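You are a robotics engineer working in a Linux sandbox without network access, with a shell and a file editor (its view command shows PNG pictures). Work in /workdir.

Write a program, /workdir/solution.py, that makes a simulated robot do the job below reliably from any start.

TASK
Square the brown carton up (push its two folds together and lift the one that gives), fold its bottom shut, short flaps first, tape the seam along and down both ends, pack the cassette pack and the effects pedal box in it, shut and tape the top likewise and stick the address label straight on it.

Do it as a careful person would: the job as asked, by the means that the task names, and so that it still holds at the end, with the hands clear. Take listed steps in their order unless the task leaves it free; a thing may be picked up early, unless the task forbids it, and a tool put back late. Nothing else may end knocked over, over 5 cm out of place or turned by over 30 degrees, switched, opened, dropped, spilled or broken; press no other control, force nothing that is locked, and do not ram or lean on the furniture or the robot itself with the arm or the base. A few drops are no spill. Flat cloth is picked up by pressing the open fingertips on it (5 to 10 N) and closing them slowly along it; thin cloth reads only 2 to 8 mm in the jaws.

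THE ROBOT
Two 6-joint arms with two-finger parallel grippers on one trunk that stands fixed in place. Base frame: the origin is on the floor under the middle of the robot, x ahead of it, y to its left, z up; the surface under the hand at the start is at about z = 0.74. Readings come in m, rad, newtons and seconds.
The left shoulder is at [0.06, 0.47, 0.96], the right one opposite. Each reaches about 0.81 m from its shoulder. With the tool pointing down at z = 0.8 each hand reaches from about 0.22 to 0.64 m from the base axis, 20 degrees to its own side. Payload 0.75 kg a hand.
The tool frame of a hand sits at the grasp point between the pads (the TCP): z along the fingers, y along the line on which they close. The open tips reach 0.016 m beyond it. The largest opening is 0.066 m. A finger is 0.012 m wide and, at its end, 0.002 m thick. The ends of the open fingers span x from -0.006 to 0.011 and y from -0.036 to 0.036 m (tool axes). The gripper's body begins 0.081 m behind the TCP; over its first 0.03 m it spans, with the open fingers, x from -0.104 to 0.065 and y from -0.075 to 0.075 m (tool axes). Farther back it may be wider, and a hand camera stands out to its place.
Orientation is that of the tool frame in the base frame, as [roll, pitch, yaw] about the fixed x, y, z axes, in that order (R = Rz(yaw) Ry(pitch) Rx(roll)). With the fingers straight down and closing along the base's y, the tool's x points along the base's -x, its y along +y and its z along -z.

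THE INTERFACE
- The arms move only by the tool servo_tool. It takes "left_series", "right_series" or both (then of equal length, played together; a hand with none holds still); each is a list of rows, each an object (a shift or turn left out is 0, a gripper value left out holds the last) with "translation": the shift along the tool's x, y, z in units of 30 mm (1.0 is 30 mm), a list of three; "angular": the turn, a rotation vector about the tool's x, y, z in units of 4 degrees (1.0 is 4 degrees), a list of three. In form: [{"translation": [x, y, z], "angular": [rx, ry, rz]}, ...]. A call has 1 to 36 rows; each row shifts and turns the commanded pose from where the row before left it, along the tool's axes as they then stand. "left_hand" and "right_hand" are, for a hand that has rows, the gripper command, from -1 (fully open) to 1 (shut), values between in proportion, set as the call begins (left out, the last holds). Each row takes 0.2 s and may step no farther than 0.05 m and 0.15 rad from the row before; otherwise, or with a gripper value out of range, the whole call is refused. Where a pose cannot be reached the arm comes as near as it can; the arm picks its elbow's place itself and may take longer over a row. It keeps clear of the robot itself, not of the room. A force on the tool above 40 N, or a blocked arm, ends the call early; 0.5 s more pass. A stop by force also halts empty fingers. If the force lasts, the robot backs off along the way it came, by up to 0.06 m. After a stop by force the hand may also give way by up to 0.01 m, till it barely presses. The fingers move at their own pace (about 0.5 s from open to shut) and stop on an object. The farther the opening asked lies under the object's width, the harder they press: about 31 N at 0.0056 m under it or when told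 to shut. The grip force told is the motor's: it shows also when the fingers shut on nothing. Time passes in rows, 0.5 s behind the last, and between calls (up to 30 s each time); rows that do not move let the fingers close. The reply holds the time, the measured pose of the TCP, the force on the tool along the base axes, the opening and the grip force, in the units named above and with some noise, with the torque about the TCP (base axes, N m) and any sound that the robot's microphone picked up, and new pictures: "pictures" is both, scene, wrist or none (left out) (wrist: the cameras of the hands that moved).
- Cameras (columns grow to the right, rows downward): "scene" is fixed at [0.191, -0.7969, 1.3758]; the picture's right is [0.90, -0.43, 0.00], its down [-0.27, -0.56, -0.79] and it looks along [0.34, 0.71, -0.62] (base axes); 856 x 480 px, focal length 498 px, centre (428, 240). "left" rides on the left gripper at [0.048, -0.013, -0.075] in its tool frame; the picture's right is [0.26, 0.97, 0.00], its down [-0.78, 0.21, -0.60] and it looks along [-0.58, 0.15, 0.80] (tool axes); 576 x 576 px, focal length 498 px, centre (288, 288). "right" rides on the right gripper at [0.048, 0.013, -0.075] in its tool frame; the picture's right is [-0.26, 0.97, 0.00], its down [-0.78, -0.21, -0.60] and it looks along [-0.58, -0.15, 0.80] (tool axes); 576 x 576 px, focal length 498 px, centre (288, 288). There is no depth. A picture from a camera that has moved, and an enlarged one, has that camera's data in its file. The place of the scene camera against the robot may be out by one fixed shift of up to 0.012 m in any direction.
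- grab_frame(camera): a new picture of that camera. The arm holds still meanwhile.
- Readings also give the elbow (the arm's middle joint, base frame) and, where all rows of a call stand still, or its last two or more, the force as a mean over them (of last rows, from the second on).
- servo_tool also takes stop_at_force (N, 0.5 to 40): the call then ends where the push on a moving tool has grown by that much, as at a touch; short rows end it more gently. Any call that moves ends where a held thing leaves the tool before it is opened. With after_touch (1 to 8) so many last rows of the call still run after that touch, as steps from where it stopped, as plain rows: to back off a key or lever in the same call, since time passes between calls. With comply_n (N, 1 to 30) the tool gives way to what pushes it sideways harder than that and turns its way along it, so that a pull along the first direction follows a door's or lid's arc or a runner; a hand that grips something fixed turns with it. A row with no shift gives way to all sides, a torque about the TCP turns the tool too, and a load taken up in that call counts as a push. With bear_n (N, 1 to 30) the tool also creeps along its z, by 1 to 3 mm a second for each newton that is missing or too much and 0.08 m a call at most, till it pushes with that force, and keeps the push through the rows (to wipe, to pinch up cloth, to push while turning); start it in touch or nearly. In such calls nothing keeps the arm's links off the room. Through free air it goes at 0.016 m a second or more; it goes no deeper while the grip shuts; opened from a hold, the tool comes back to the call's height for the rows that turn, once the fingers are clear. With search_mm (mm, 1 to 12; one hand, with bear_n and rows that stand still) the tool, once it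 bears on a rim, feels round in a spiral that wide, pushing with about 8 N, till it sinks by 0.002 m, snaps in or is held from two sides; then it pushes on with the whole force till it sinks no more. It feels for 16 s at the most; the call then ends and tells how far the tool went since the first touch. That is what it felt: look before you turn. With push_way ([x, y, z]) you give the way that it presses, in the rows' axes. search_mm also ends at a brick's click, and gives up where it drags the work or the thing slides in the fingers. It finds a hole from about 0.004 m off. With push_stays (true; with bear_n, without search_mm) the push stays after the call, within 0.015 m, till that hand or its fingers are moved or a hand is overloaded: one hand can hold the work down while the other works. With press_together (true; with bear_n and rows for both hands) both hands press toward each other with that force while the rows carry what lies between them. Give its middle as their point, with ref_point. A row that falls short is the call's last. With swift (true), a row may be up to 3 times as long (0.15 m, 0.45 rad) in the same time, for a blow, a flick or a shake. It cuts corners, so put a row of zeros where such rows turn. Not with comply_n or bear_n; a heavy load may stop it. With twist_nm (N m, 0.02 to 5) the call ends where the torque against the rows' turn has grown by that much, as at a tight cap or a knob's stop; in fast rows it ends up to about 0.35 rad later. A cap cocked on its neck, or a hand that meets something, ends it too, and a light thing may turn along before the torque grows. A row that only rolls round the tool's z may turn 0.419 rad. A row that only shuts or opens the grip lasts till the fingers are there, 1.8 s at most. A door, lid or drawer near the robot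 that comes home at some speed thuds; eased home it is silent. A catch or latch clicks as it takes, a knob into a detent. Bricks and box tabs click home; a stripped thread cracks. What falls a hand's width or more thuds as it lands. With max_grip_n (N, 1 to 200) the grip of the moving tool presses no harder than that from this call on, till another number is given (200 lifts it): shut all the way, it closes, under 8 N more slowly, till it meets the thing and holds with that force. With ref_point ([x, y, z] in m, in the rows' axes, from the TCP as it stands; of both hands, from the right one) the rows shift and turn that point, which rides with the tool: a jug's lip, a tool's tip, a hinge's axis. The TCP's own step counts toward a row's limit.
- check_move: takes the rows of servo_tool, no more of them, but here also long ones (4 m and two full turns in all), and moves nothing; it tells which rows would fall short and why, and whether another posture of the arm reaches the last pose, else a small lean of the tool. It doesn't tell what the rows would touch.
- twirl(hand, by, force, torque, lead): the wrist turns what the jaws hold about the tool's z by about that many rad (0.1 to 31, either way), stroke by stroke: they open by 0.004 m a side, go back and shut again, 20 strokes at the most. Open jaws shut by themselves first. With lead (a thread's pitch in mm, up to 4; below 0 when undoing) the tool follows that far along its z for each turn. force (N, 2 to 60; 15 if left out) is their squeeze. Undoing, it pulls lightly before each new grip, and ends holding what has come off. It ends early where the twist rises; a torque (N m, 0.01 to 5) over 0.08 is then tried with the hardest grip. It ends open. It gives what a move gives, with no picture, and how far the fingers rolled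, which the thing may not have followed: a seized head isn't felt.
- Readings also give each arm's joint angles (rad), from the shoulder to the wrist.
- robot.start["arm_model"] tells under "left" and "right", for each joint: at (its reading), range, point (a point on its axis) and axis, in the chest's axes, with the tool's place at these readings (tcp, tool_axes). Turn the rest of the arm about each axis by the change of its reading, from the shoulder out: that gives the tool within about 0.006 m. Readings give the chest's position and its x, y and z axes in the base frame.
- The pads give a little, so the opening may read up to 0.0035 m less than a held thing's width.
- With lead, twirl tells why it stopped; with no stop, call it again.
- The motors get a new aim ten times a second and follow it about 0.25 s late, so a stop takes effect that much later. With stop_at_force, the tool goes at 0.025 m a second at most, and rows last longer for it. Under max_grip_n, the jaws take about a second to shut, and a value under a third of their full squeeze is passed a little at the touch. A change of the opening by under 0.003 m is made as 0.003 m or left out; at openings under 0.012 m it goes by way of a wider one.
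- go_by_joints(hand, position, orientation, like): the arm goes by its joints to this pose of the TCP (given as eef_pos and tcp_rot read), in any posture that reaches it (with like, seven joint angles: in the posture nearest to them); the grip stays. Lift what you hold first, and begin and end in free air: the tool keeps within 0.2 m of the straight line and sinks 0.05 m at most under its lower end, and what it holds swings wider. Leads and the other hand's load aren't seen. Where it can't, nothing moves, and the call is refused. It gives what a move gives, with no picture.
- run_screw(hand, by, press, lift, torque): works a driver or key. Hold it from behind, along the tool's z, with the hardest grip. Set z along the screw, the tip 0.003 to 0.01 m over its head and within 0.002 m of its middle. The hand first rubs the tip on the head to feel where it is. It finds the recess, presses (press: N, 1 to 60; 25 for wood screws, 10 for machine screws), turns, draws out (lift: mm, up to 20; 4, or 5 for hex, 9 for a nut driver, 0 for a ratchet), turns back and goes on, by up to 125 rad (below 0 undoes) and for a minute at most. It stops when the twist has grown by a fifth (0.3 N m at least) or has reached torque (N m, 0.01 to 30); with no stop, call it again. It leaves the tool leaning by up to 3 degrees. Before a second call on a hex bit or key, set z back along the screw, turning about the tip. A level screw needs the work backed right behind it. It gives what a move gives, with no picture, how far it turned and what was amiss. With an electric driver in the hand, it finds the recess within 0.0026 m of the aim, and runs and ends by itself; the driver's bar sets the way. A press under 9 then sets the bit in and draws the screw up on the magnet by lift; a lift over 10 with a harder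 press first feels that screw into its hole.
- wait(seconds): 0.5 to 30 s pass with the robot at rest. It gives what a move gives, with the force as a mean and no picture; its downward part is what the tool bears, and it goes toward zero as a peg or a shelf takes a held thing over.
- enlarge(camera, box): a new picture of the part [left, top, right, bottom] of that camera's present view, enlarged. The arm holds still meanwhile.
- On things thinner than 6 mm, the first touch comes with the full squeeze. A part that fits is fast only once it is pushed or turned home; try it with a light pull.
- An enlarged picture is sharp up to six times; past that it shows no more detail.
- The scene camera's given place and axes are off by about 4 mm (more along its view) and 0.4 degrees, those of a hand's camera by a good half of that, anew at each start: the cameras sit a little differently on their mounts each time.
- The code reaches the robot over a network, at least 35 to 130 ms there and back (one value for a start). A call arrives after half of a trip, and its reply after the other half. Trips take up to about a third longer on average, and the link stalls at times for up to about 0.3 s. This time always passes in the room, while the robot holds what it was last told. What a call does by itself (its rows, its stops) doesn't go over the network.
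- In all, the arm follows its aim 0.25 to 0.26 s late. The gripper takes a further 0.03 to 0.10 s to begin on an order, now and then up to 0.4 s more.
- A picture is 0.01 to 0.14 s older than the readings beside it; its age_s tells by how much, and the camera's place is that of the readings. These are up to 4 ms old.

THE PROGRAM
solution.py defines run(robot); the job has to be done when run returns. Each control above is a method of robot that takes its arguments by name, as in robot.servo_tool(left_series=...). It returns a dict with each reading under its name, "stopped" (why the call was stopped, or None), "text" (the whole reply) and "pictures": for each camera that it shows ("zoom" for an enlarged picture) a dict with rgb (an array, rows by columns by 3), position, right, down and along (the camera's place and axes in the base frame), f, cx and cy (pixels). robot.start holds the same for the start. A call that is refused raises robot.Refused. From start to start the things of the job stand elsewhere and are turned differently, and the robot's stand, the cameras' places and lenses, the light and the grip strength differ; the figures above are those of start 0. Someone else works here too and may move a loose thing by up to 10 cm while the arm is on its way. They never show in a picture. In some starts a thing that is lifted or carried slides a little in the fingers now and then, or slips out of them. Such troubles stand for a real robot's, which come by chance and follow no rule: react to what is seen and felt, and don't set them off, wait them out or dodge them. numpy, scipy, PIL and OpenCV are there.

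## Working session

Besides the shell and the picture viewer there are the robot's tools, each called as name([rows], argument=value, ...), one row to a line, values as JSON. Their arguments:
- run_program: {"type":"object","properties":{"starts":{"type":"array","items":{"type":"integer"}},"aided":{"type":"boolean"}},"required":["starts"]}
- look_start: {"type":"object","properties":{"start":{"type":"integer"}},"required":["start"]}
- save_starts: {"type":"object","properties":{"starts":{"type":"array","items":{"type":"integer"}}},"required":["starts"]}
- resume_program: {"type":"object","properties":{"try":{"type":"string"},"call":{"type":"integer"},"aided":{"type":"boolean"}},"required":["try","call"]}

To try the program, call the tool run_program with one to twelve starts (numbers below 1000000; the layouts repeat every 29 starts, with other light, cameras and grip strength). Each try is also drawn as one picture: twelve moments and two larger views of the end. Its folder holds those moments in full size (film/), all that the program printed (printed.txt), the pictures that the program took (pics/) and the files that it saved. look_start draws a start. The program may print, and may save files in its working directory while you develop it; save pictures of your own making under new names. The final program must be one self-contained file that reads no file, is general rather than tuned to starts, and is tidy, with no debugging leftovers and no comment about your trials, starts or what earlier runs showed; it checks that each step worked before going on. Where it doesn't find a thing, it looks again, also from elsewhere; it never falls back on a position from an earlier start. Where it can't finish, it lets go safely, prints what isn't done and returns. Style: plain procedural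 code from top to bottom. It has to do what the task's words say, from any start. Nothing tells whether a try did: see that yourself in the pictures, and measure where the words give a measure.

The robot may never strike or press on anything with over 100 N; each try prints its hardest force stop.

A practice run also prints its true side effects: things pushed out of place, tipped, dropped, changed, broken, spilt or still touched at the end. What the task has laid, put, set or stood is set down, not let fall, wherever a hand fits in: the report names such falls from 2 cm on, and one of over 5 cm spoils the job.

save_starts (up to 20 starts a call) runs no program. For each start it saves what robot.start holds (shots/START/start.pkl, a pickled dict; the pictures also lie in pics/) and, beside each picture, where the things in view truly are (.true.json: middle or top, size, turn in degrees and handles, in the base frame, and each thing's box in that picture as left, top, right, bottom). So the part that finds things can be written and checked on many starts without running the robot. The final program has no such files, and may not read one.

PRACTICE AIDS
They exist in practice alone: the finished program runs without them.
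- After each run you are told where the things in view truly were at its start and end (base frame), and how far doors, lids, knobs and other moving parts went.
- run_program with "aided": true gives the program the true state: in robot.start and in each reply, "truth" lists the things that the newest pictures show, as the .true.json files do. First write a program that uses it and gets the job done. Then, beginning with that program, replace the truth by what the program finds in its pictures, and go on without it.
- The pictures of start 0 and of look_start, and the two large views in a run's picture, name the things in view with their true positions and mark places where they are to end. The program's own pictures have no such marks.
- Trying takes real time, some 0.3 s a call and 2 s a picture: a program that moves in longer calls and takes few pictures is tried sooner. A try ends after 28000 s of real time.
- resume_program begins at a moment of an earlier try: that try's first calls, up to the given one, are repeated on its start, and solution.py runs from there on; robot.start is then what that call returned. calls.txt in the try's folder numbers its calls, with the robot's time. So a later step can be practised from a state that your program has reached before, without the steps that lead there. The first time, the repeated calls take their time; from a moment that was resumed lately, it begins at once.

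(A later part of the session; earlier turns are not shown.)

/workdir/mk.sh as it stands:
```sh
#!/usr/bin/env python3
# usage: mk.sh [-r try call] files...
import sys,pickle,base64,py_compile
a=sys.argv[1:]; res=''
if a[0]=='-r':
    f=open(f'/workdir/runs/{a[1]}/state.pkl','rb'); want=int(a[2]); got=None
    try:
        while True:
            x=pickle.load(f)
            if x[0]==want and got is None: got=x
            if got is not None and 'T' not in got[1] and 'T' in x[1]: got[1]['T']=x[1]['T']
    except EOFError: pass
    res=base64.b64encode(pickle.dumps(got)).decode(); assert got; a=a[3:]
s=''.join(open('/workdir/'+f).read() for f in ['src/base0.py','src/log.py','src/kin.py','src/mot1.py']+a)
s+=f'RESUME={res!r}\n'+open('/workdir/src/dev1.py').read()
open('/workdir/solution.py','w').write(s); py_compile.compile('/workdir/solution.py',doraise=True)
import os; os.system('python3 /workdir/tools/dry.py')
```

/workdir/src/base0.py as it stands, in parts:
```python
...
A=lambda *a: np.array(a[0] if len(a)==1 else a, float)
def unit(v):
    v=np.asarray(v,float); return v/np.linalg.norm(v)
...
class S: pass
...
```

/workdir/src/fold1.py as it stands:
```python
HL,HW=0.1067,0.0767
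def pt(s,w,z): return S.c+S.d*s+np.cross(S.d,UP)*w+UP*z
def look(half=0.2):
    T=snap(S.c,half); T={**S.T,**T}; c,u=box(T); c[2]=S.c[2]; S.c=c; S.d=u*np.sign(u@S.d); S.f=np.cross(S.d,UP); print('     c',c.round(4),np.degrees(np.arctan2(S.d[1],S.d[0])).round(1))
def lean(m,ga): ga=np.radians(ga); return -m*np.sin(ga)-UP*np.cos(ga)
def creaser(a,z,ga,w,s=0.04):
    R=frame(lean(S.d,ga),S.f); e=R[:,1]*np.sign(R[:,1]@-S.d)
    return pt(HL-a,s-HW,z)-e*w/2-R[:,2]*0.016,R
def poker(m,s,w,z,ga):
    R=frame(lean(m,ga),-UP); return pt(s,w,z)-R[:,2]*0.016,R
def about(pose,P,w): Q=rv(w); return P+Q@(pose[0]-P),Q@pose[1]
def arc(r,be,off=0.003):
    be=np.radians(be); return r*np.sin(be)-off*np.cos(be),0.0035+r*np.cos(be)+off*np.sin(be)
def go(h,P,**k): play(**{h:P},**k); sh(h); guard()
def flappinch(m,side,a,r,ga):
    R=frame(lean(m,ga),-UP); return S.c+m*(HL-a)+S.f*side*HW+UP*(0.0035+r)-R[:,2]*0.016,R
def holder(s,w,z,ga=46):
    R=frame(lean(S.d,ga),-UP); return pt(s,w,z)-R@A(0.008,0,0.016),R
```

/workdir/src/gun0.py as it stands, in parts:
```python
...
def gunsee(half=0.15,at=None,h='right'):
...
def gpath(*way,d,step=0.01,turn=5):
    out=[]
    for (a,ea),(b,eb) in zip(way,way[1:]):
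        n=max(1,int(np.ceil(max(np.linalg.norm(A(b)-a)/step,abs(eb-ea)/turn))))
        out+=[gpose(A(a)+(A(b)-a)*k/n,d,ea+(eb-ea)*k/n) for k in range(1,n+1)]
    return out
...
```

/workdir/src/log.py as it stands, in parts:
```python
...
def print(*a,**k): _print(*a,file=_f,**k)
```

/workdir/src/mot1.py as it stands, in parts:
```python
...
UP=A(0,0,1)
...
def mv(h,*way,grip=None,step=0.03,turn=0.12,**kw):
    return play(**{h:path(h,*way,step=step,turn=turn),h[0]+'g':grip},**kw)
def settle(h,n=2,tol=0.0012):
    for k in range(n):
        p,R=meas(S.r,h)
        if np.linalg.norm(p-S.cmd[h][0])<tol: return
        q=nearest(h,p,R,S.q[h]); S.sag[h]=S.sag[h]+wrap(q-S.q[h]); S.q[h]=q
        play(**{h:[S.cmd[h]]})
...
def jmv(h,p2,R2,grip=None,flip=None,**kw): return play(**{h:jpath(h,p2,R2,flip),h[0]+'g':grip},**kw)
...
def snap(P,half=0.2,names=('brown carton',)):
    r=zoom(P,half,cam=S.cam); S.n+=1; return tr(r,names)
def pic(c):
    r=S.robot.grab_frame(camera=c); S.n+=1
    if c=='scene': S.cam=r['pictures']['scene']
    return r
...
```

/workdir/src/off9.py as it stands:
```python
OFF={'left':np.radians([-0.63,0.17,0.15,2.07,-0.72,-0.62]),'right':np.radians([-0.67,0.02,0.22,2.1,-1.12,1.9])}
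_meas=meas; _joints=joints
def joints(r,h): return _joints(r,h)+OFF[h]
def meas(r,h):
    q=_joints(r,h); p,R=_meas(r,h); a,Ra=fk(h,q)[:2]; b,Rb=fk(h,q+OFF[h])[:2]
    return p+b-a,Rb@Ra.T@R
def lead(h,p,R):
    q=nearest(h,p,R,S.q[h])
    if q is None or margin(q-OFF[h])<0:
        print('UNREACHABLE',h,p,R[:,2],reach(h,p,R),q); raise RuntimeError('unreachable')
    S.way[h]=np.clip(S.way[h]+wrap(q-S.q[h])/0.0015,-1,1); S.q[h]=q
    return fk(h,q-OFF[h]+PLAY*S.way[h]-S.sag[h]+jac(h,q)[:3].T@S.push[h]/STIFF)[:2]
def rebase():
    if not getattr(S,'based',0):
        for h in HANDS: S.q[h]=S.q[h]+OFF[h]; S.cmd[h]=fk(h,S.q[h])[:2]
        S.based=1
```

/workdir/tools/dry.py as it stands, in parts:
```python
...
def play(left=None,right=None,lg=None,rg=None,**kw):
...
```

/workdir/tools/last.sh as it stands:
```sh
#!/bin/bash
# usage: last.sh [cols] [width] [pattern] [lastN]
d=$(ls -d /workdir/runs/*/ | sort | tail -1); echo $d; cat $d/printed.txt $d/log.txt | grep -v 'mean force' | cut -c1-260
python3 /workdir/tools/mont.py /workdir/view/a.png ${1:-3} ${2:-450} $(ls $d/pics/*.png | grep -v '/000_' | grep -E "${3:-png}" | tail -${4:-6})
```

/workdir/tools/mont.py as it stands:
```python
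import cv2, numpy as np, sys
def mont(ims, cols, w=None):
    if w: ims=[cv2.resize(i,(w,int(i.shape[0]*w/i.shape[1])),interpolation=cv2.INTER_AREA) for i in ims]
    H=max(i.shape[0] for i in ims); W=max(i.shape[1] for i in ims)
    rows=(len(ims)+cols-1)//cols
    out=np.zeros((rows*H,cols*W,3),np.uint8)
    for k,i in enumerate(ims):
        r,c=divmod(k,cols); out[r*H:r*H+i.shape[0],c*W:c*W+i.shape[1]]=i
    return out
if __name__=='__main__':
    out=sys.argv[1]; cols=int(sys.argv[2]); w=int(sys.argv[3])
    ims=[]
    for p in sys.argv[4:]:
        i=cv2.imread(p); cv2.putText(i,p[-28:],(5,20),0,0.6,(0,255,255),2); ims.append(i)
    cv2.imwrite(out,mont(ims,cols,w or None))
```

View /workdir/view/a.png

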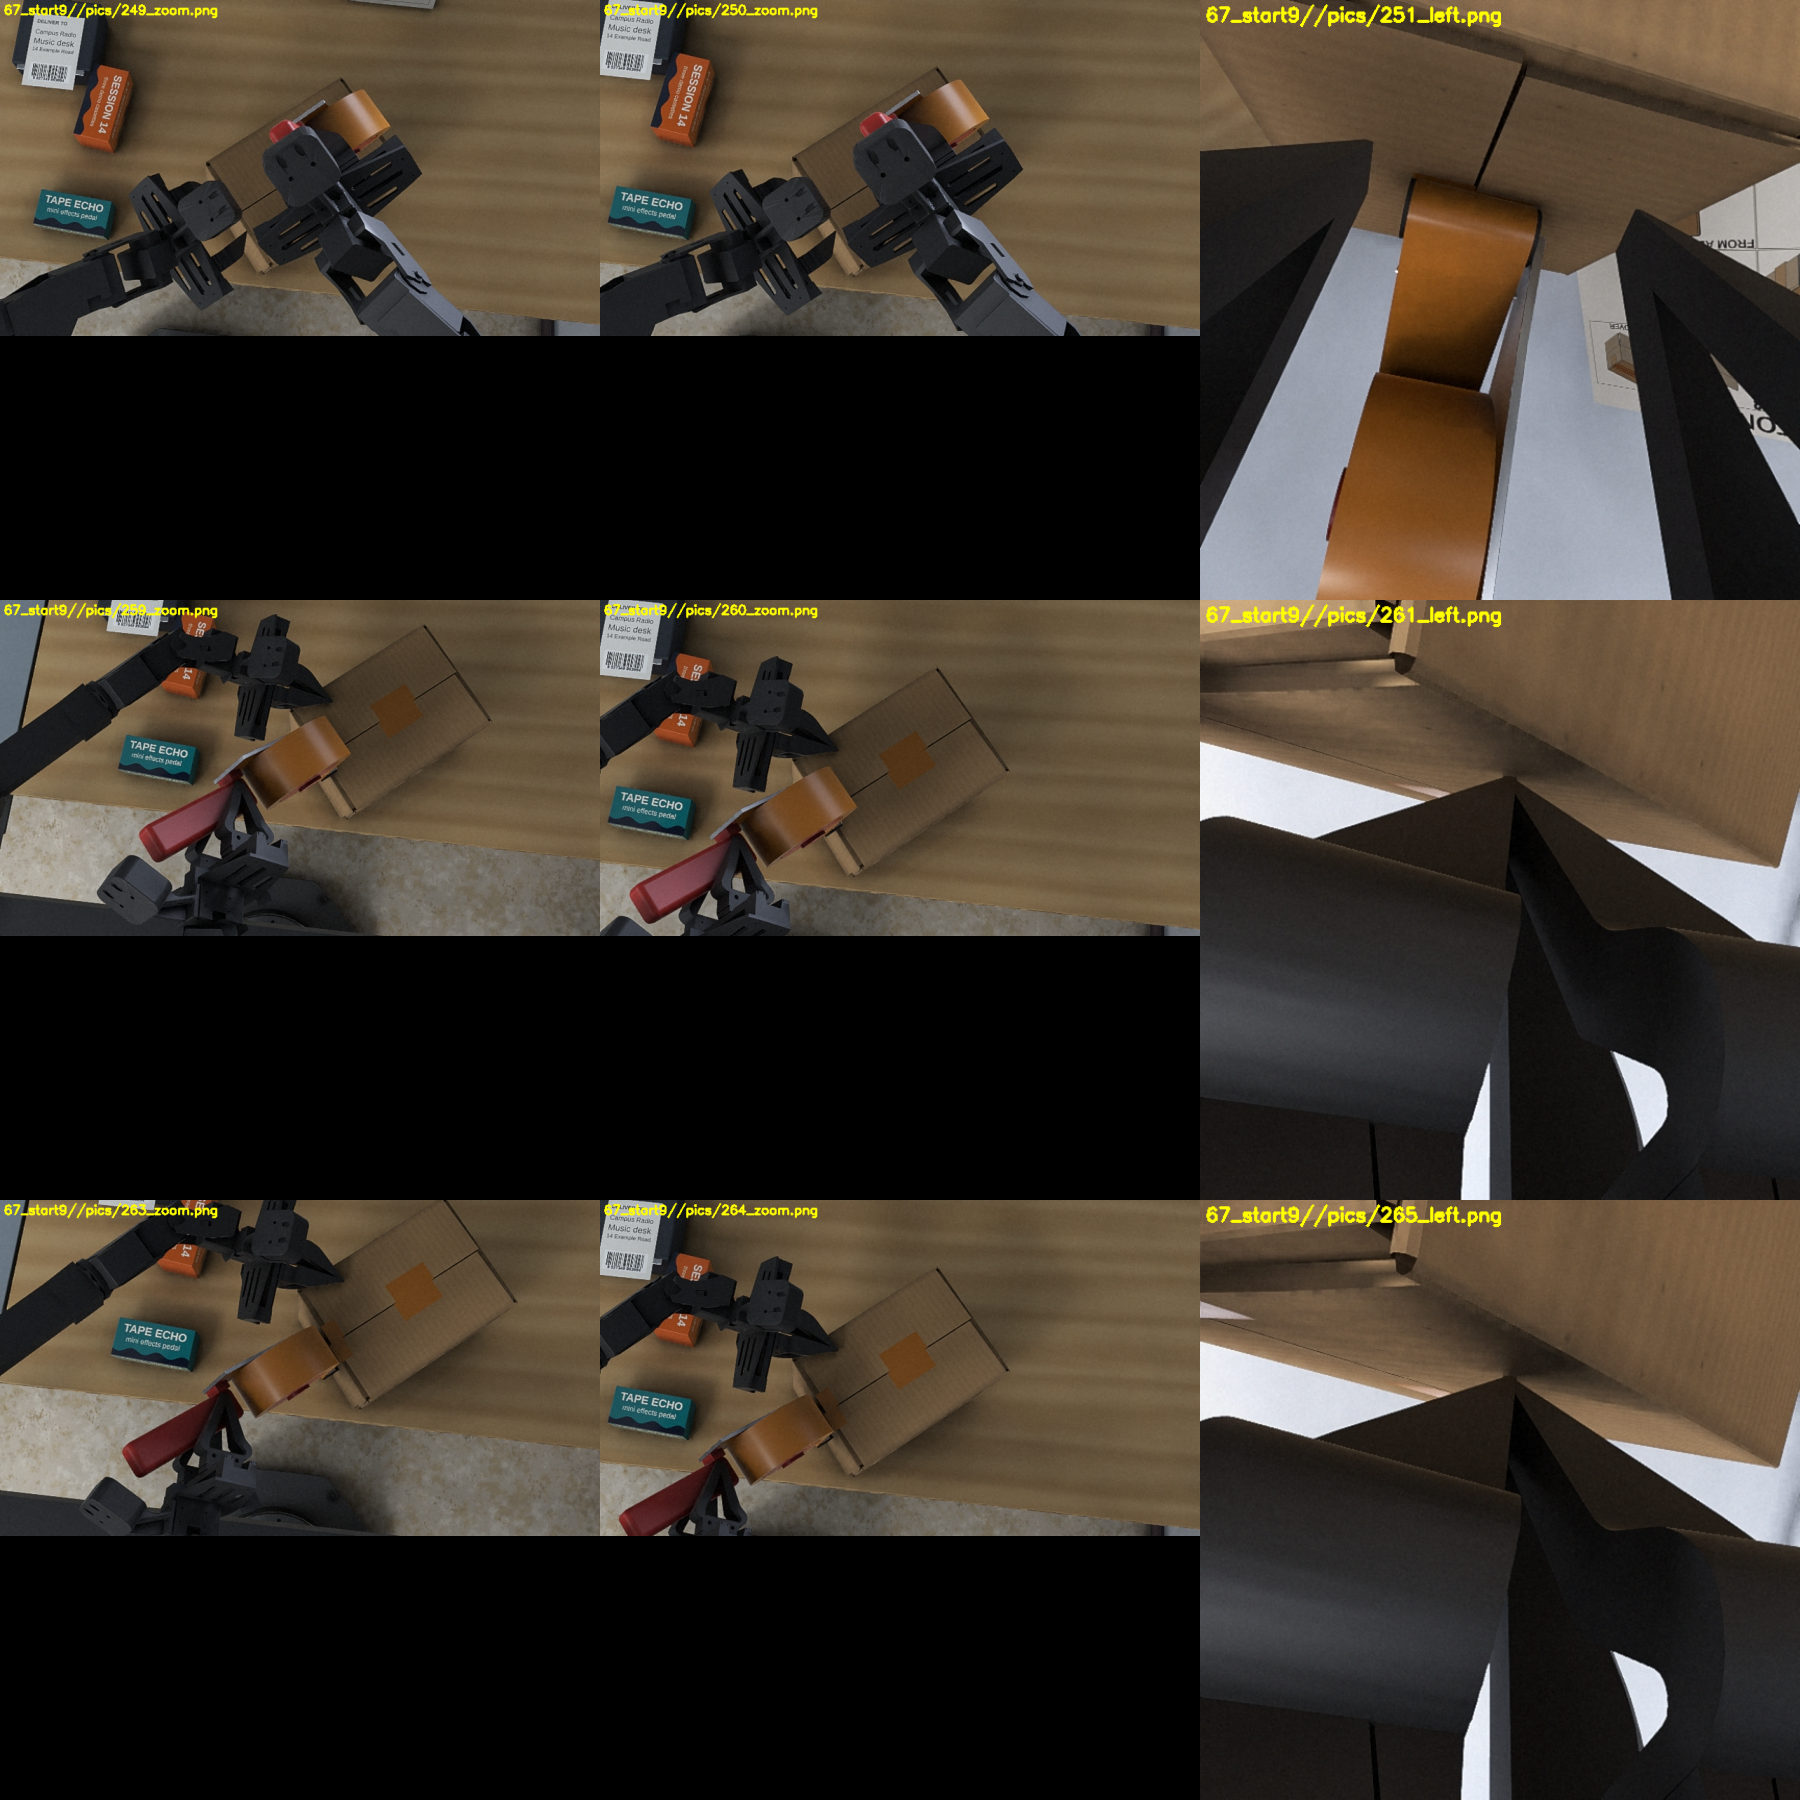

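```bash
cd /workdir; cat > src/tape0.py <<'EOF'
def rp(s,z,w=0): return pt(s,w,0.005+z)
def gm(*way,step=0.005):
    w=[(rp(s,z),e) for s,z,e in way]; play(right=gpath(*w,d=S.d,step=step)); gs(way[-1])
def gs(tag=''):
    p,R=meas(S.r,'right'); ro=p+R@S.g[0]-S.c-UP*0.005; u=(R@S.g[1])[:,0]; F=A(S.r['right_contact_force'])
    print(f'[{S.calls}]',A(tag),'roller s,w,z',(A(ro@S.d,ro@S.f,ro[2])*1000).round(1),'el',np.degrees(np.arctan2(-u[2],-u@S.d)).round(1),'F',A(F@S.d,F@S.f,F[2]).round(1))
def see():
    g=S.g; gunsee(0.2); S.g=g; look(); pic('left')
def side(z,s=0.06,w=0.058,k=1.0,ga=58): return poker(unit(S.d+S.f*k),s,w,z,ga)
def gseq(K,step=0.005):
    for a,b in zip(K,K[1:]): gm(a,b,step=step)
EOF
cat > exp/t7.py <<'EOF'
def run(robot):
    E=0.1085
    gm((-0.17,0.025,80),(-0.15,-0.02,86),(-0.14,-0.055,86),step=0.01); settle('right'); gunsee(0.2)
    x=-E-0.0115+0.017; z=0.0115-0.012
    gseq([(-0.14,-0.055,86),(x,-0.055,86),(x,-0.035,86),(x,-0.01,86),(x,z,86),(-0.085,z,82),(-0.05,z,76),(-0.02,z,72),(0.01,z,72)]); look()
    mv('left',holder(0.06,0,0.01),holder(0.075,0,0.025),holder(0.12,0.0,0.035),step=0.006)
    jmv('left',*side(0.04,0.08,0.08),grip=1); mv('left',side(0.012)); settle('left')
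    mv('left',side(-0.012),step=0.005)
    x=E+0.0115-0.017
    gseq([(0.01,z,72),(0.03,z,65),(0.06,z,58),(0.085,z,50),(x,z,45),(x,-0.02,40),(x,-0.055,35)]); look()
EOF
./mk.sh -r 065_start9 192 src/off9.py src/fold0.py src/fold1.py src/gun0.py src/tape0.py exp/t7.py
```

```text
  near mv('left',holder(0.06,0,0.01),holder(0.075,0,0.025 | Ldummy/Rplate:14
  near jmv('left',*side(0.04,0.08,0.08),grip=1); mv('left | Lf+tip/wA:-1 Lf-tip/wA:-0
  near mv('left',side(-0.012),step=0.005) | Lf+tip/wfar:-2 Lf-tip/wfar:-1 Lf-/wfar:1
DRY FAIL ['UNREACHABLE right [ 0.3167 -0.4082  1.1242] [ 0.9183 -0.0756 -0.3885] 0.3417781437289153 [ 0.8092 -0.8817  2.4357 -1.0637  0.9613  3.1143]']
     c [ 0.458 -0.137  0.913] 129.0
  File "<string>", line 363, in run
  File "<string>", line 342, in run
    return _play(left,right,lg,rg,**kw)
RuntimeError: unreachable
```

resume_program(try="065_start9", call=192, aided=true)

```text
start 9: the program ran to its end; ended at 475 s after 26 calls; force stops 0; side effects: post carton front bottom is still touched; post gun is still touched; picture: runs/068_start9/film.png
truly, at the start (base frame, m): brown carton middle [0.49, -0.055, 0.742], turned -90.0 degrees; cassette pack middle [0.548, 0.108, 0.775], turned 164.0 degrees; brown carton inside top [0.445, -0.055, 0.818], turned -90.0 degrees; effects pedal box middle [0.387, 0.18, 0.764], turned -94.0 degrees; address label middle [0.62, 0.24, 0.815], turned -90.0 degrees; brown carton back bottom flap middle [0.401, -0.205, 0.751], turned to 0.0 degrees (shut 90.0, open 0.0); brown carton front bottom flap middle [0.401, -0.055, 0.742], turned to 0.0 degrees (shut 90.0, open 0.0); brown carton back wall middle [0.49, -0.205, 0.751], turned to 178.0 degrees (shut 90.0, open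 0.0); brown carton left bottom flap middle [0.405, -0.025, 0.748], turned to 0.0 degrees (shut 90.0, open 0.0); brown carton left wall middle [0.49, -0.025, 0.748], turned to 2.0 degrees (shut 90.0, open 0.0); brown carton back top flap middle [0.579, -0.205, 0.751], turned to 0.0 degrees (shut 90.0, open 0.0); brown carton front top flap middle [0.579, -0.055, 0.742], turned to 0.0 degrees (shut 90.0, open 0.0); brown carton left top flap middle [0.575, -0.025, 0.748], turned to 0.0 degrees (shut 90.0, open 0.0); label feeder middle [0.646, 0.24, 0.777], turned -90.0 degrees; red tape gun middle [0.529, -0.486, 0.769], turned 10.0 degrees
truly, at the end (base frame, m): brown carton middle [0.518, -0.091, 0.866], turned 129.0 degrees; cassette pack middle [0.551, 0.159, 0.775], turned 172.0 degrees; brown carton inside top [0.459, -0.139, 0.911], turned 129.0 degrees; effects pedal box middle [0.387, 0.18, 0.764], turned -94.0 degrees; address label middle [0.62, 0.24, 0.815], turned -90.0 degrees; brown carton right bottom flap middle [0.413, -0.085, 0.913], turned to 90.0 degrees (shut 90.0, open 0.0); red tape gun middle [0.339, 0.014, 1.019], turned -53.0 degrees; brown carton front bottom flap middle [0.489, -0.115, 0.917], turned to 90.3 degrees (shut 90.0, open 0.0); brown carton right wall middle [0.39, -0.055, 0.866], turned to 88.4 degrees (shut 90.0, open 0.0); brown carton back bottom flap middle [0.426, -0.16, 0.917], turned to 90.3 degrees (shut 90.0, open 0.0); brown carton left bottom flap middle [0.502, -0.19, 0.913], turned to 90.0 degrees (shut 90.0, open 0.0); brown carton back wall middle [0.397, -0.185, 0.866], turned to 91.6 degrees (shut 90.0, open 0.0); brown carton right top flap middle [0.39, -0.055, 0.781], turned to -0.0 degrees (shut 90.0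, open 0.0); brown carton left wall middle [0.525, -0.22, 0.866], turned to 88.4 degrees (shut 90.0, open 0.0); label feeder middle [0.646, 0.24, 0.777], turned -90.0 degrees; carton leaflet middle [0.884, -0.13, 0.873], turned -90.0 degrees
truly, parts that move: brown carton back bottom flap turns from 90 (shut) to 0 (open) degrees: 0 at the start, 0 to 90.3 on the way, 90.3 at the end; brown carton front bottom flap turns from 90 (shut) to 0 (open) degrees: 0 at the start, 0 to 90.3 on the way, 90.3 at the end; brown carton back wall turns from 90 (shut) to 0 (open) degrees: 178 at the start, 91.5 to 178 on the way, 91.6 at the end; brown carton left bottom flap turns from 90 (shut) to 0 (open) degrees: 0 at the start, 0 to 90 on the way, 90 at the end; brown carton left wall turns from 90 (shut) to 0 (open) degrees: 2 at the start, 2 to 88.5 on the way, 88.4 at the end; brown carton back top flap turns from 90 (shut) to 0 (open) degrees: 0 at the start, 0 to 0.4 on the way, 0.4 at the end; brown carton front top flap turns from 90 (shut) to 0 (open) degrees: 0 at the start, 0 to 0 on the way, 0 at the end; brown carton left top flap turns from 90 (shut) to 0 (open) degrees: 0 at the start, 0 to 0 on the way, 0 at the end
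```

```bash
cd /workdir; tools/last.sh 1 856 . 1
```

```text
/workdir/runs/068_start9/
[193] [-0.14  -0.055 86.   ] roller s,w,z [-141.2    6.8  -48.5] el 85.7 F [-0.6 -0.  -1.1]
   roller [ 0.545 -0.242  0.863] u [ 0.04 -0.05 -1.  ] w [-0.79 -0.61 -0.  ] in tool [142.  34. 119.] rot psi 41.6 yaw -0.0 roll 0.9
[197] [-0.103 -0.055 86.   ] roller s,w,z [-118.3   -1.3  -56.4] el 83.7 F [-6.6  6.5 -3.8]
[198] [-0.103 -0.035 86.   ] roller s,w,z [-117.6   -2.5  -40. ] el 83.6 F [-4.2  1.1 -8.1]
[199] [-0.103 -0.01  86.   ] roller s,w,z [-117.2   -3.7  -14.1] el 83.8 F [-4.3  0.6 -7.4]
[200] [-0.103  -0.0005 86.    ] roller s,w,z [-117.2   -3.7   -5.1] el 83.7 F [-4.   0.9 -8.5]
   text: ['heard: rip']
[201] [-0.085  -0.0005 82.    ] roller s,w,z [-106.5   -0.7    6.2] el 78.7 F [-6.9  7.3  0.4]
   text: ['heard: rip']
[202] [-0.05   -0.0005 76.    ] roller s,w,z [-52.4   3.3  12.3] el 75.0 F [-0.7  4.3  0.7]
   text: ['heard: rip']
[203] [-0.02   -0.0005 72.    ] roller s,w,z [-25.6   5.4  12.1] el 69.9 F [-1.9 -5.4  0.2]
   text: ['heard: rip']
[204] [ 0.01   -0.0005 72.    ] roller s,w,z [ 3.4  4.7 12.1] el 69.6 F [-2.9 -4.4  0.3]
   T[205]: brown carton [0.519, -0.09, 0.866] yaw 129.0 tilt 90 | bb=90 bw=92 fb=90 lb=90 lw=88 rb=90 rw=88 
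     c [ 0.458 -0.137  0.913] 129.0
   text: ['heard: rip']
[212] [ 0.03   -0.0005 65.    ] roller s,w,z [25.6  3.7 11.4] el 62.9 F [-3.2 -4.6 -1.3]
   text: ['heard: rip']
[213] [ 0.06   -0.0005 58.    ] roller s,w,z [54.7  3.6 10.8] el 55.0 F [-4.5 -5.4 -0.3]
   text: ['heard: rip']
[214] [ 0.085  -0.0005 50.    ] roller s,w,z [80.7  4.  10.2] el 47.1 F [-5.2 -4.2 -1.3]
   text: ['heard: rip']
[215] [ 0.103  -0.0005 45.    ] roller s,w,z [99.3  3.6  9.8] el 41.9 F [-5.6 -5.6 -1.6]
[216] [ 0.103 -0.02  40.   ] roller s,w,z [96.7  7.   2. ] el 35.2 F [0.2 0.5 6.2]
   text: ['heard: rip']
[217] [ 0.103 -0.055 35.   ] roller s,w,z [ 91.6  10.5 -22.3] el 28.1 F [1.7 2.5 9.4]
   T[218]: brown carton [0.518, -0.091, 0.866] yaw 129.0 tilt 90 | bb=90 bw=92 fb=90 lb=90 lw=88 rb=90 rt=-0 rw=88 
     c [ 0.4575 -0.138   0.913 ] 129.0
```

View /workdir/view/a.png

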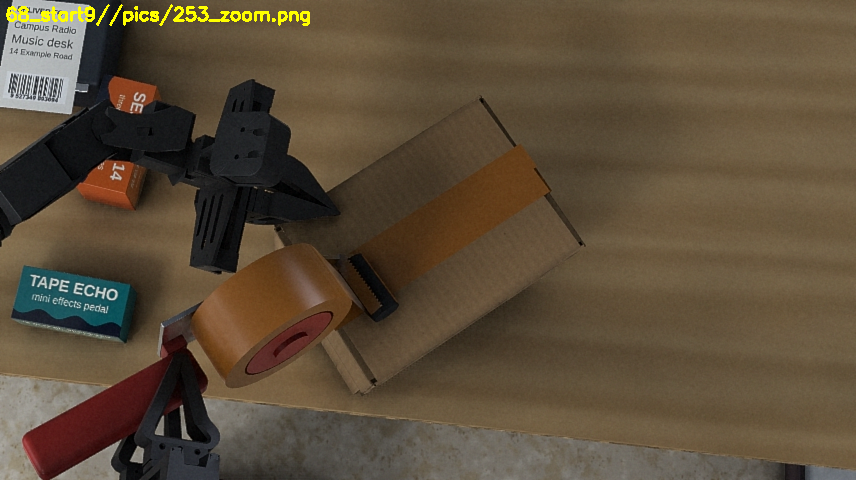

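```bash
cd /workdir; cat > exp/t8.py <<'EOF'
def run(robot):
    E=0.1085
    x=-E-0.0115+0.017; z=0.0115-0.012
    gseq([(x,z,86),(-0.14,0.0,86),(-0.20,0.02,86)]); snap(rp(-0.15,0),0.12)
    gseq([(-0.20,0.02,86),(-0.15,-0.055,105),(x,-0.055,105),(x,-0.035,105),(x,-0.01,105),(-0.14,0.0,100),(-0.20,0.02,90)]); snap(rp(-0.15,0),0.12); pic('left')
EOF
./mk.sh -r 068_start9 200 src/off9.py src/fold0.py src/fold1.py src/gun0.py src/tape0.py exp/t8.py
```

```text
dry ok
```

resume_program(try="068_start9", call=200, aided=true)

```text
start 9: the program ran to its end; ended at 468 s after 11 calls; force stops 0; side effects: post carton back bottom is still touched; post carton front bottom is still touched; post gun is still touched; picture: runs/069_start9/film.png
truly, at the start (base frame, m): brown carton middle [0.49, -0.055, 0.742], turned -90.0 degrees; cassette pack middle [0.548, 0.108, 0.775], turned 164.0 degrees; brown carton inside top [0.445, -0.055, 0.818], turned -90.0 degrees; effects pedal box middle [0.387, 0.18, 0.764], turned -94.0 degrees; address label middle [0.62, 0.24, 0.815], turned -90.0 degrees; brown carton back bottom flap middle [0.401, -0.205, 0.751], turned to 0.0 degrees (shut 90.0, open 0.0); brown carton front bottom flap middle [0.401, -0.055, 0.742], turned to 0.0 degrees (shut 90.0, open 0.0); brown carton back wall middle [0.49, -0.205, 0.751], turned to 178.0 degrees (shut 90.0, open 0.0); brown carton left bottom flap middle [0.405, -0.025, 0.748], turned to 0.0 degrees (shut 90.0, open 0.0); brown carton left wall middle [0.49, -0.025, 0.748], turned to 2.0 degrees (shut 90.0, open 0.0); brown carton back top flap middle [0.579, -0.205, 0.751], turned to 0.0 degrees (shut 90.0, open 0.0); brown carton front top flap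 middle [0.579, -0.055, 0.742], turned to 0.0 degrees (shut 90.0, open 0.0); brown carton left top flap middle [0.575, -0.025, 0.748], turned to 0.0 degrees (shut 90.0, open 0.0); label feeder middle [0.646, 0.24, 0.777], turned -90.0 degrees; red tape gun middle [0.529, -0.486, 0.769], turned 10.0 degrees
truly, at the end (base frame, m): brown carton middle [0.519, -0.09, 0.866], turned 129.0 degrees; cassette pack middle [0.551, 0.159, 0.775], turned 172.0 degrees; brown carton inside top [0.459, -0.139, 0.911], turned 129.0 degrees; effects pedal box middle [0.387, 0.18, 0.764], turned -94.0 degrees; address label middle [0.62, 0.24, 0.815], turned -90.0 degrees; brown carton right bottom flap middle [0.414, -0.084, 0.913], turned to 90.0 degrees (shut 90.0, open 0.0); brown carton back bottom flap middle [0.427, -0.16, 0.917], turned to 90.3 degrees (shut 90.0, open 0.0); red tape gun middle [0.617, -0.334, 1.077], turned 4.0 degrees; brown carton front bottom flap middle [0.489, -0.114, 0.917], turned to 90.3 degrees (shut 90.0, open 0.0); brown carton right wall middle [0.39, -0.054, 0.866], turned to 88.4 degrees (shut 90.0, open 0.0); brown carton back wall middle [0.397, -0.184, 0.866], turned to 91.6 degrees (shut 90.0, open 0.0); brown carton left bottom flap middle [0.502, -0.19, 0.913], turned to 90.0 degrees (shut 90.0, open 0.0); brown carton left wall middle [0.525, -0.22, 0.866], turned to 88.4 degrees (shut 90.0, open 0.0); label feeder middle [0.646, 0.24, 0.777], turned -90.0 degrees; carton leaflet middle [0.884, -0.13, 0.873], turned -90.0 degrees
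truly, parts that move: brown carton back bottom flap turns from 90 (shut) to 0 (open) degrees: 0 at the start, 0 to 90.3 on the way, 90.3 at the end; brown carton front bottom flap turns from 90 (shut) to 0 (open) degrees: 0 at the start, 0 to 90.3 on the way, 90.3 at the end; brown carton back wall turns from 90 (shut) to 0 (open) degrees: 178 at the start, 91.6 to 178 on the way, 91.6 at the end; brown carton left bottom flap turns from 90 (shut) to 0 (open) degrees: 0 at the start, 0 to 90 on the way, 90 at the end; brown carton left wall turns from 90 (shut) to 0 (open) degrees: 2 at the start, 2 to 88.4 on the way, 88.4 at the end; brown carton back top flap turns from 90 (shut) to 0 (open) degrees: 0 at the start, 0 to 0 on the way, 0 at the end; brown carton front top flap turns from 90 (shut) to 0 (open) degrees: 0 at the start, 0 to 0 on the way, 0 at the end; brown carton left top flap turns from 90 (shut) to 0 (open) degrees: 0 at the start, 0 to 0 on the way, 0 at the end
```

```bash
cd /workdir; tools/last.sh 3 600 . 3
```

```text
/workdir/runs/069_start9/
[201] [-0.14  0.   86.  ] roller s,w,z [-140.    -1.4    0.8] el 86.2 F [ 2.7 -6.7 -6.8]
[202] [-0.2   0.02 86.  ] roller s,w,z [-200.1   -0.4   18.4] el 86.5 F [ 3.7 -7.6 -7.3]
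   T[203]: brown carton [0.519, -0.09, 0.866] yaw 129.0 tilt 90 | bb=90 bw=92 fb=90 lb=90 lw=88 rb=90 rw=88 
[204] [ -0.15   -0.055 105.   ] roller s,w,z [-150.    -0.6  -56.1] el 105.2 F [-0.3  0.7 -2.3]
[205] [ -0.103  -0.055 105.   ] roller s,w,z [-118.    -1.9  -59.7] el 103.6 F [-7.8  7.4 -2.6]
[206] [ -0.103  -0.035 105.   ] roller s,w,z [-117.8   -3.6  -43.3] el 103.2 F [-3.6  1.1 -7.9]
[207] [ -0.103  -0.01  105.   ] roller s,w,z [-117.4   -2.6  -18.6] el 103.2 F [-3.7  1.4 -9. ]
[208] [ -0.14   0.   100.  ] roller s,w,z [-141.5   -0.3   -1.1] el 100.4 F [ 5.  -5.4 -6.2]
[209] [-0.2   0.02 90.  ] roller s,w,z [-200.9   -0.6   17.9] el 90.6 F [ 4.5 -6.9 -8.1]
   T[210]: brown carton [0.519, -0.09, 0.866] yaw 129.0 tilt 90 | bb=90 bw=92 fb=90 lb=90 lw=88 rb=90 rw=88 
```

View /workdir/view/a.png

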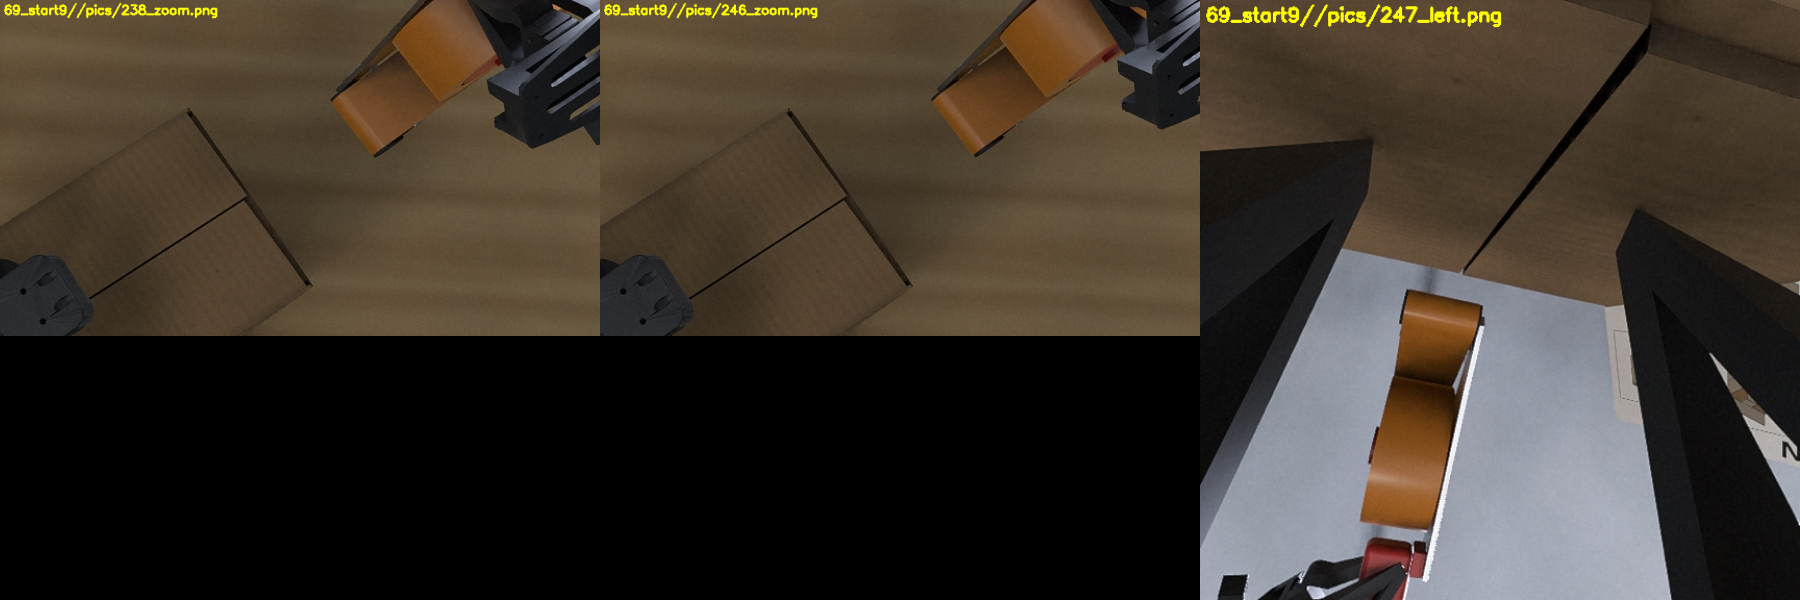

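```bash
cd /workdir; cat > exp/t9.py <<'EOF'
def corner(e,a0,a1,k,el0,el1,n=4):
    # roller round the edge at s=e; a = direction of the press normal from -d (0) over up (90) to +d (180)
    out=[]
    for t in np.linspace(0,1,n+1):
        a=np.radians(a0+(a1-a0)*t); out.append((e-np.cos(a)*(0.0115-k[0]),np.sin(a)*(0.0115-k[1]),el0+(el1-el0)*t))
    return out
def run(robot):
    E=0.1085
    gseq([(-0.20,0.02,90),(-0.15,-0.055,90)]); x=-E-0.0115
    gseq([(-0.15,-0.055,90),(x+0.02,-0.055,90),(x+0.02,-0.045,90),(x+0.026,-0.045,90),(x+0.026,-0.035,90),(x+0.032,-0.035,90),(x+0.032,-0.025,90),(x+0.032,-0.01,90),(-0.14,0.0,90),(-0.18,0.02,90)]); snap(rp(-0.15,0),0.12); pic('left')
EOF
./mk.sh -r 069_start9 211 src/off9.py src/fold0.py src/fold1.py src/gun0.py src/tape0.py exp/t9.py
```

```text
  near gseq([(-0.15,-0.055,90),(x+0.02,-0.055,90),(x+0.02 | Rplate/wB:1
  near gseq([(-0.15,-0.055,90),(x+0.02,-0.055,90),(x+0.02 | Rplate/wB:1
  near gseq([(-0.15,-0.055,90),(x+0.02,-0.055,90),(x+0.02 | Rplate/wB:-2
  near gseq([(-0.15,-0.055,90),(x+0.02,-0.055,90),(x+0.02 | Rplate/wB:1
dry ok
```

resume_program(try="069_start9", call=211, aided=true)

```text
start 9: the program ran to its end; ended at 487 s after 12 calls; force stops 0; side effects: post carton back bottom is still touched; post carton front bottom is still touched; post gun is still touched; picture: runs/070_start9/film.png
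truly, at the start (base frame, m): brown carton middle [0.49, -0.055, 0.742], turned -90.0 degrees; cassette pack middle [0.548, 0.108, 0.775], turned 164.0 degrees; brown carton inside top [0.445, -0.055, 0.818], turned -90.0 degrees; effects pedal box middle [0.387, 0.18, 0.764], turned -94.0 degrees; address label middle [0.62, 0.24, 0.815], turned -90.0 degrees; brown carton back bottom flap middle [0.401, -0.205, 0.751], turned to 0.0 degrees (shut 90.0, open 0.0); brown carton front bottom flap middle [0.401, -0.055, 0.742], turned to 0.0 degrees (shut 90.0, open 0.0); brown carton back wall middle [0.49, -0.205, 0.751], turned to 178.0 degrees (shut 90.0, open 0.0); brown carton left bottom flap middle [0.405, -0.025, 0.748], turned to 0.0 degrees (shut 90.0, open 0.0); brown carton left wall middle [0.49, -0.025, 0.748], turned to 2.0 degrees (shut 90.0, open 0.0); brown carton back top flap middle [0.579, -0.205, 0.751], turned to 0.0 degrees (shut 90.0, open 0.0); brown carton front top flap middle [0.579, -0.055, 0.742], turned to 0.0 degrees (shut 90.0, open 0.0); brown carton left top flap middle [0.575, -0.025, 0.748], turned to 0.0 degrees (shut 90.0, open 0.0); label feeder middle [0.646, 0.24, 0.777], turned -90.0 degrees; red tape gun middle [0.529, -0.486, 0.769], turned 10.0 degrees
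truly, at the end (base frame, m): brown carton middle [0.518, -0.081, 0.866], turned 132.0 degrees; cassette pack middle [0.551, 0.159, 0.775], turned 172.0 degrees; brown carton inside top [0.461, -0.132, 0.911], turned 132.0 degrees; effects pedal box middle [0.387, 0.18, 0.764], turned -94.0 degrees; address label middle [0.62, 0.24, 0.815], turned -90.0 degrees; brown carton right bottom flap middle [0.413, -0.08, 0.913], turned to 90.0 degrees (shut 90.0, open 0.0); brown carton back bottom flap middle [0.429, -0.155, 0.917], turned to 90.3 degrees (shut 90.0, open 0.0); red tape gun middle [0.605, -0.318, 1.076], turned 17.0 degrees; brown carton front bottom flap middle [0.489, -0.106, 0.917], turned to 90.3 degrees (shut 90.0, open 0.0); brown carton right wall middle [0.388, -0.052, 0.866], turned to 88.4 degrees (shut 90.0, open 0.0); brown carton back wall middle [0.401, -0.181, 0.866], turned to 91.6 degrees (shut 90.0, open 0.0); brown carton left bottom flap middle [0.506, -0.181, 0.913], turned to 90.0 degrees (shut 90.0, open 0.0); brown carton left wall middle [0.531, -0.21, 0.866], turned to 88.4 degrees (shut 90.0, open 0.0); label feeder middle [0.646, 0.24, 0.777], turned -90.0 degrees; carton leaflet middle [0.884, -0.13, 0.873], turned -90.0 degrees
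truly, parts that move: brown carton back bottom flap turns from 90 (shut) to 0 (open) degrees: 0 at the start, 0 to 90.3 on the way, 90.3 at the end; brown carton front bottom flap turns from 90 (shut) to 0 (open) degrees: 0 at the start, 0 to 90.3 on the way, 90.3 at the end; brown carton back wall turns from 90 (shut) to 0 (open) degrees: 178 at the start, 91.6 to 178 on the way, 91.6 at the end; brown carton left bottom flap turns from 90 (shut) to 0 (open) degrees: 0 at the start, 0 to 90 on the way, 90 at the end; brown carton left wall turns from 90 (shut) to 0 (open) degrees: 2 at the start, 2 to 88.5 on the way, 88.4 at the end; brown carton back top flap turns from 90 (shut) to 0 (open) degrees: 0 at the start, 0 to 0 on the way, 0 at the end; brown carton front top flap turns from 90 (shut) to 0 (open) degrees: 0 at the start, 0 to 0 on the way, 0 at the end; brown carton left top flap turns from 90 (shut) to 0 (open) degrees: 0 at the start, 0 to 0 on the way, 0 at the end
```

```bash
cd /workdir; tools/last.sh 3 600 . 3
```

```text
/workdir/runs/070_start9/
[212] [-0.15  -0.055 90.   ] roller s,w,z [-149.1   -0.7  -58.5] el 90.8 F [-4.1  7.3 -3. ]
[213] [-0.1   -0.055 90.   ] roller s,w,z [-117.3   -1.   -56.8] el 87.8 F [-7.7  6.5 -3.4]
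[214] [-0.1   -0.045 90.   ] roller s,w,z [-116.6   -2.3  -49.5] el 87.8 F [-4.9  1.  -8.7]
   text: ['heard: rip']
[215] [-0.094 -0.045 90.   ] roller s,w,z [-113.    -1.4  -46.7] el 87.5 F [-6.7  8.2 -2.4]
[216] [-0.094 -0.035 90.   ] roller s,w,z [-112.    -3.2  -38.7] el 87.5 F [-4.4  1.1 -7.9]
   text: ['heard: rip']
[217] [-0.088 -0.035 90.   ] roller s,w,z [-109.3   -0.5  -37.1] el 87.2 F [-7.1  7.5 -2.9]
[218] [-0.088 -0.025 90.   ] roller s,w,z [-107.9   -3.7  -29.9] el 87.2 F [-5.6  0.9 -8.5]
   text: ['heard: rip']
[219] [-0.088 -0.01  90.   ] roller s,w,z [-107.4   -3.4  -15.2] el 87.2 F [-4.6  0.9 -7.1]
[220] [-0.14  0.   90.  ] roller s,w,z [-140.1    1.3   -1.6] el 90.2 F [ 3.6 -6.8 -7.3]
[221] [-0.18  0.02 90.  ] roller s,w,z [-180.8    0.8   18.2] el 90.4 F [ 4.3 -7.2 -7.4]
   T[222]: brown carton [0.518, -0.081, 0.866] yaw 132.0 tilt 90 | bb=90 bw=92 fb=90 lb=90 lw=88 rb=90 rw=88 
```

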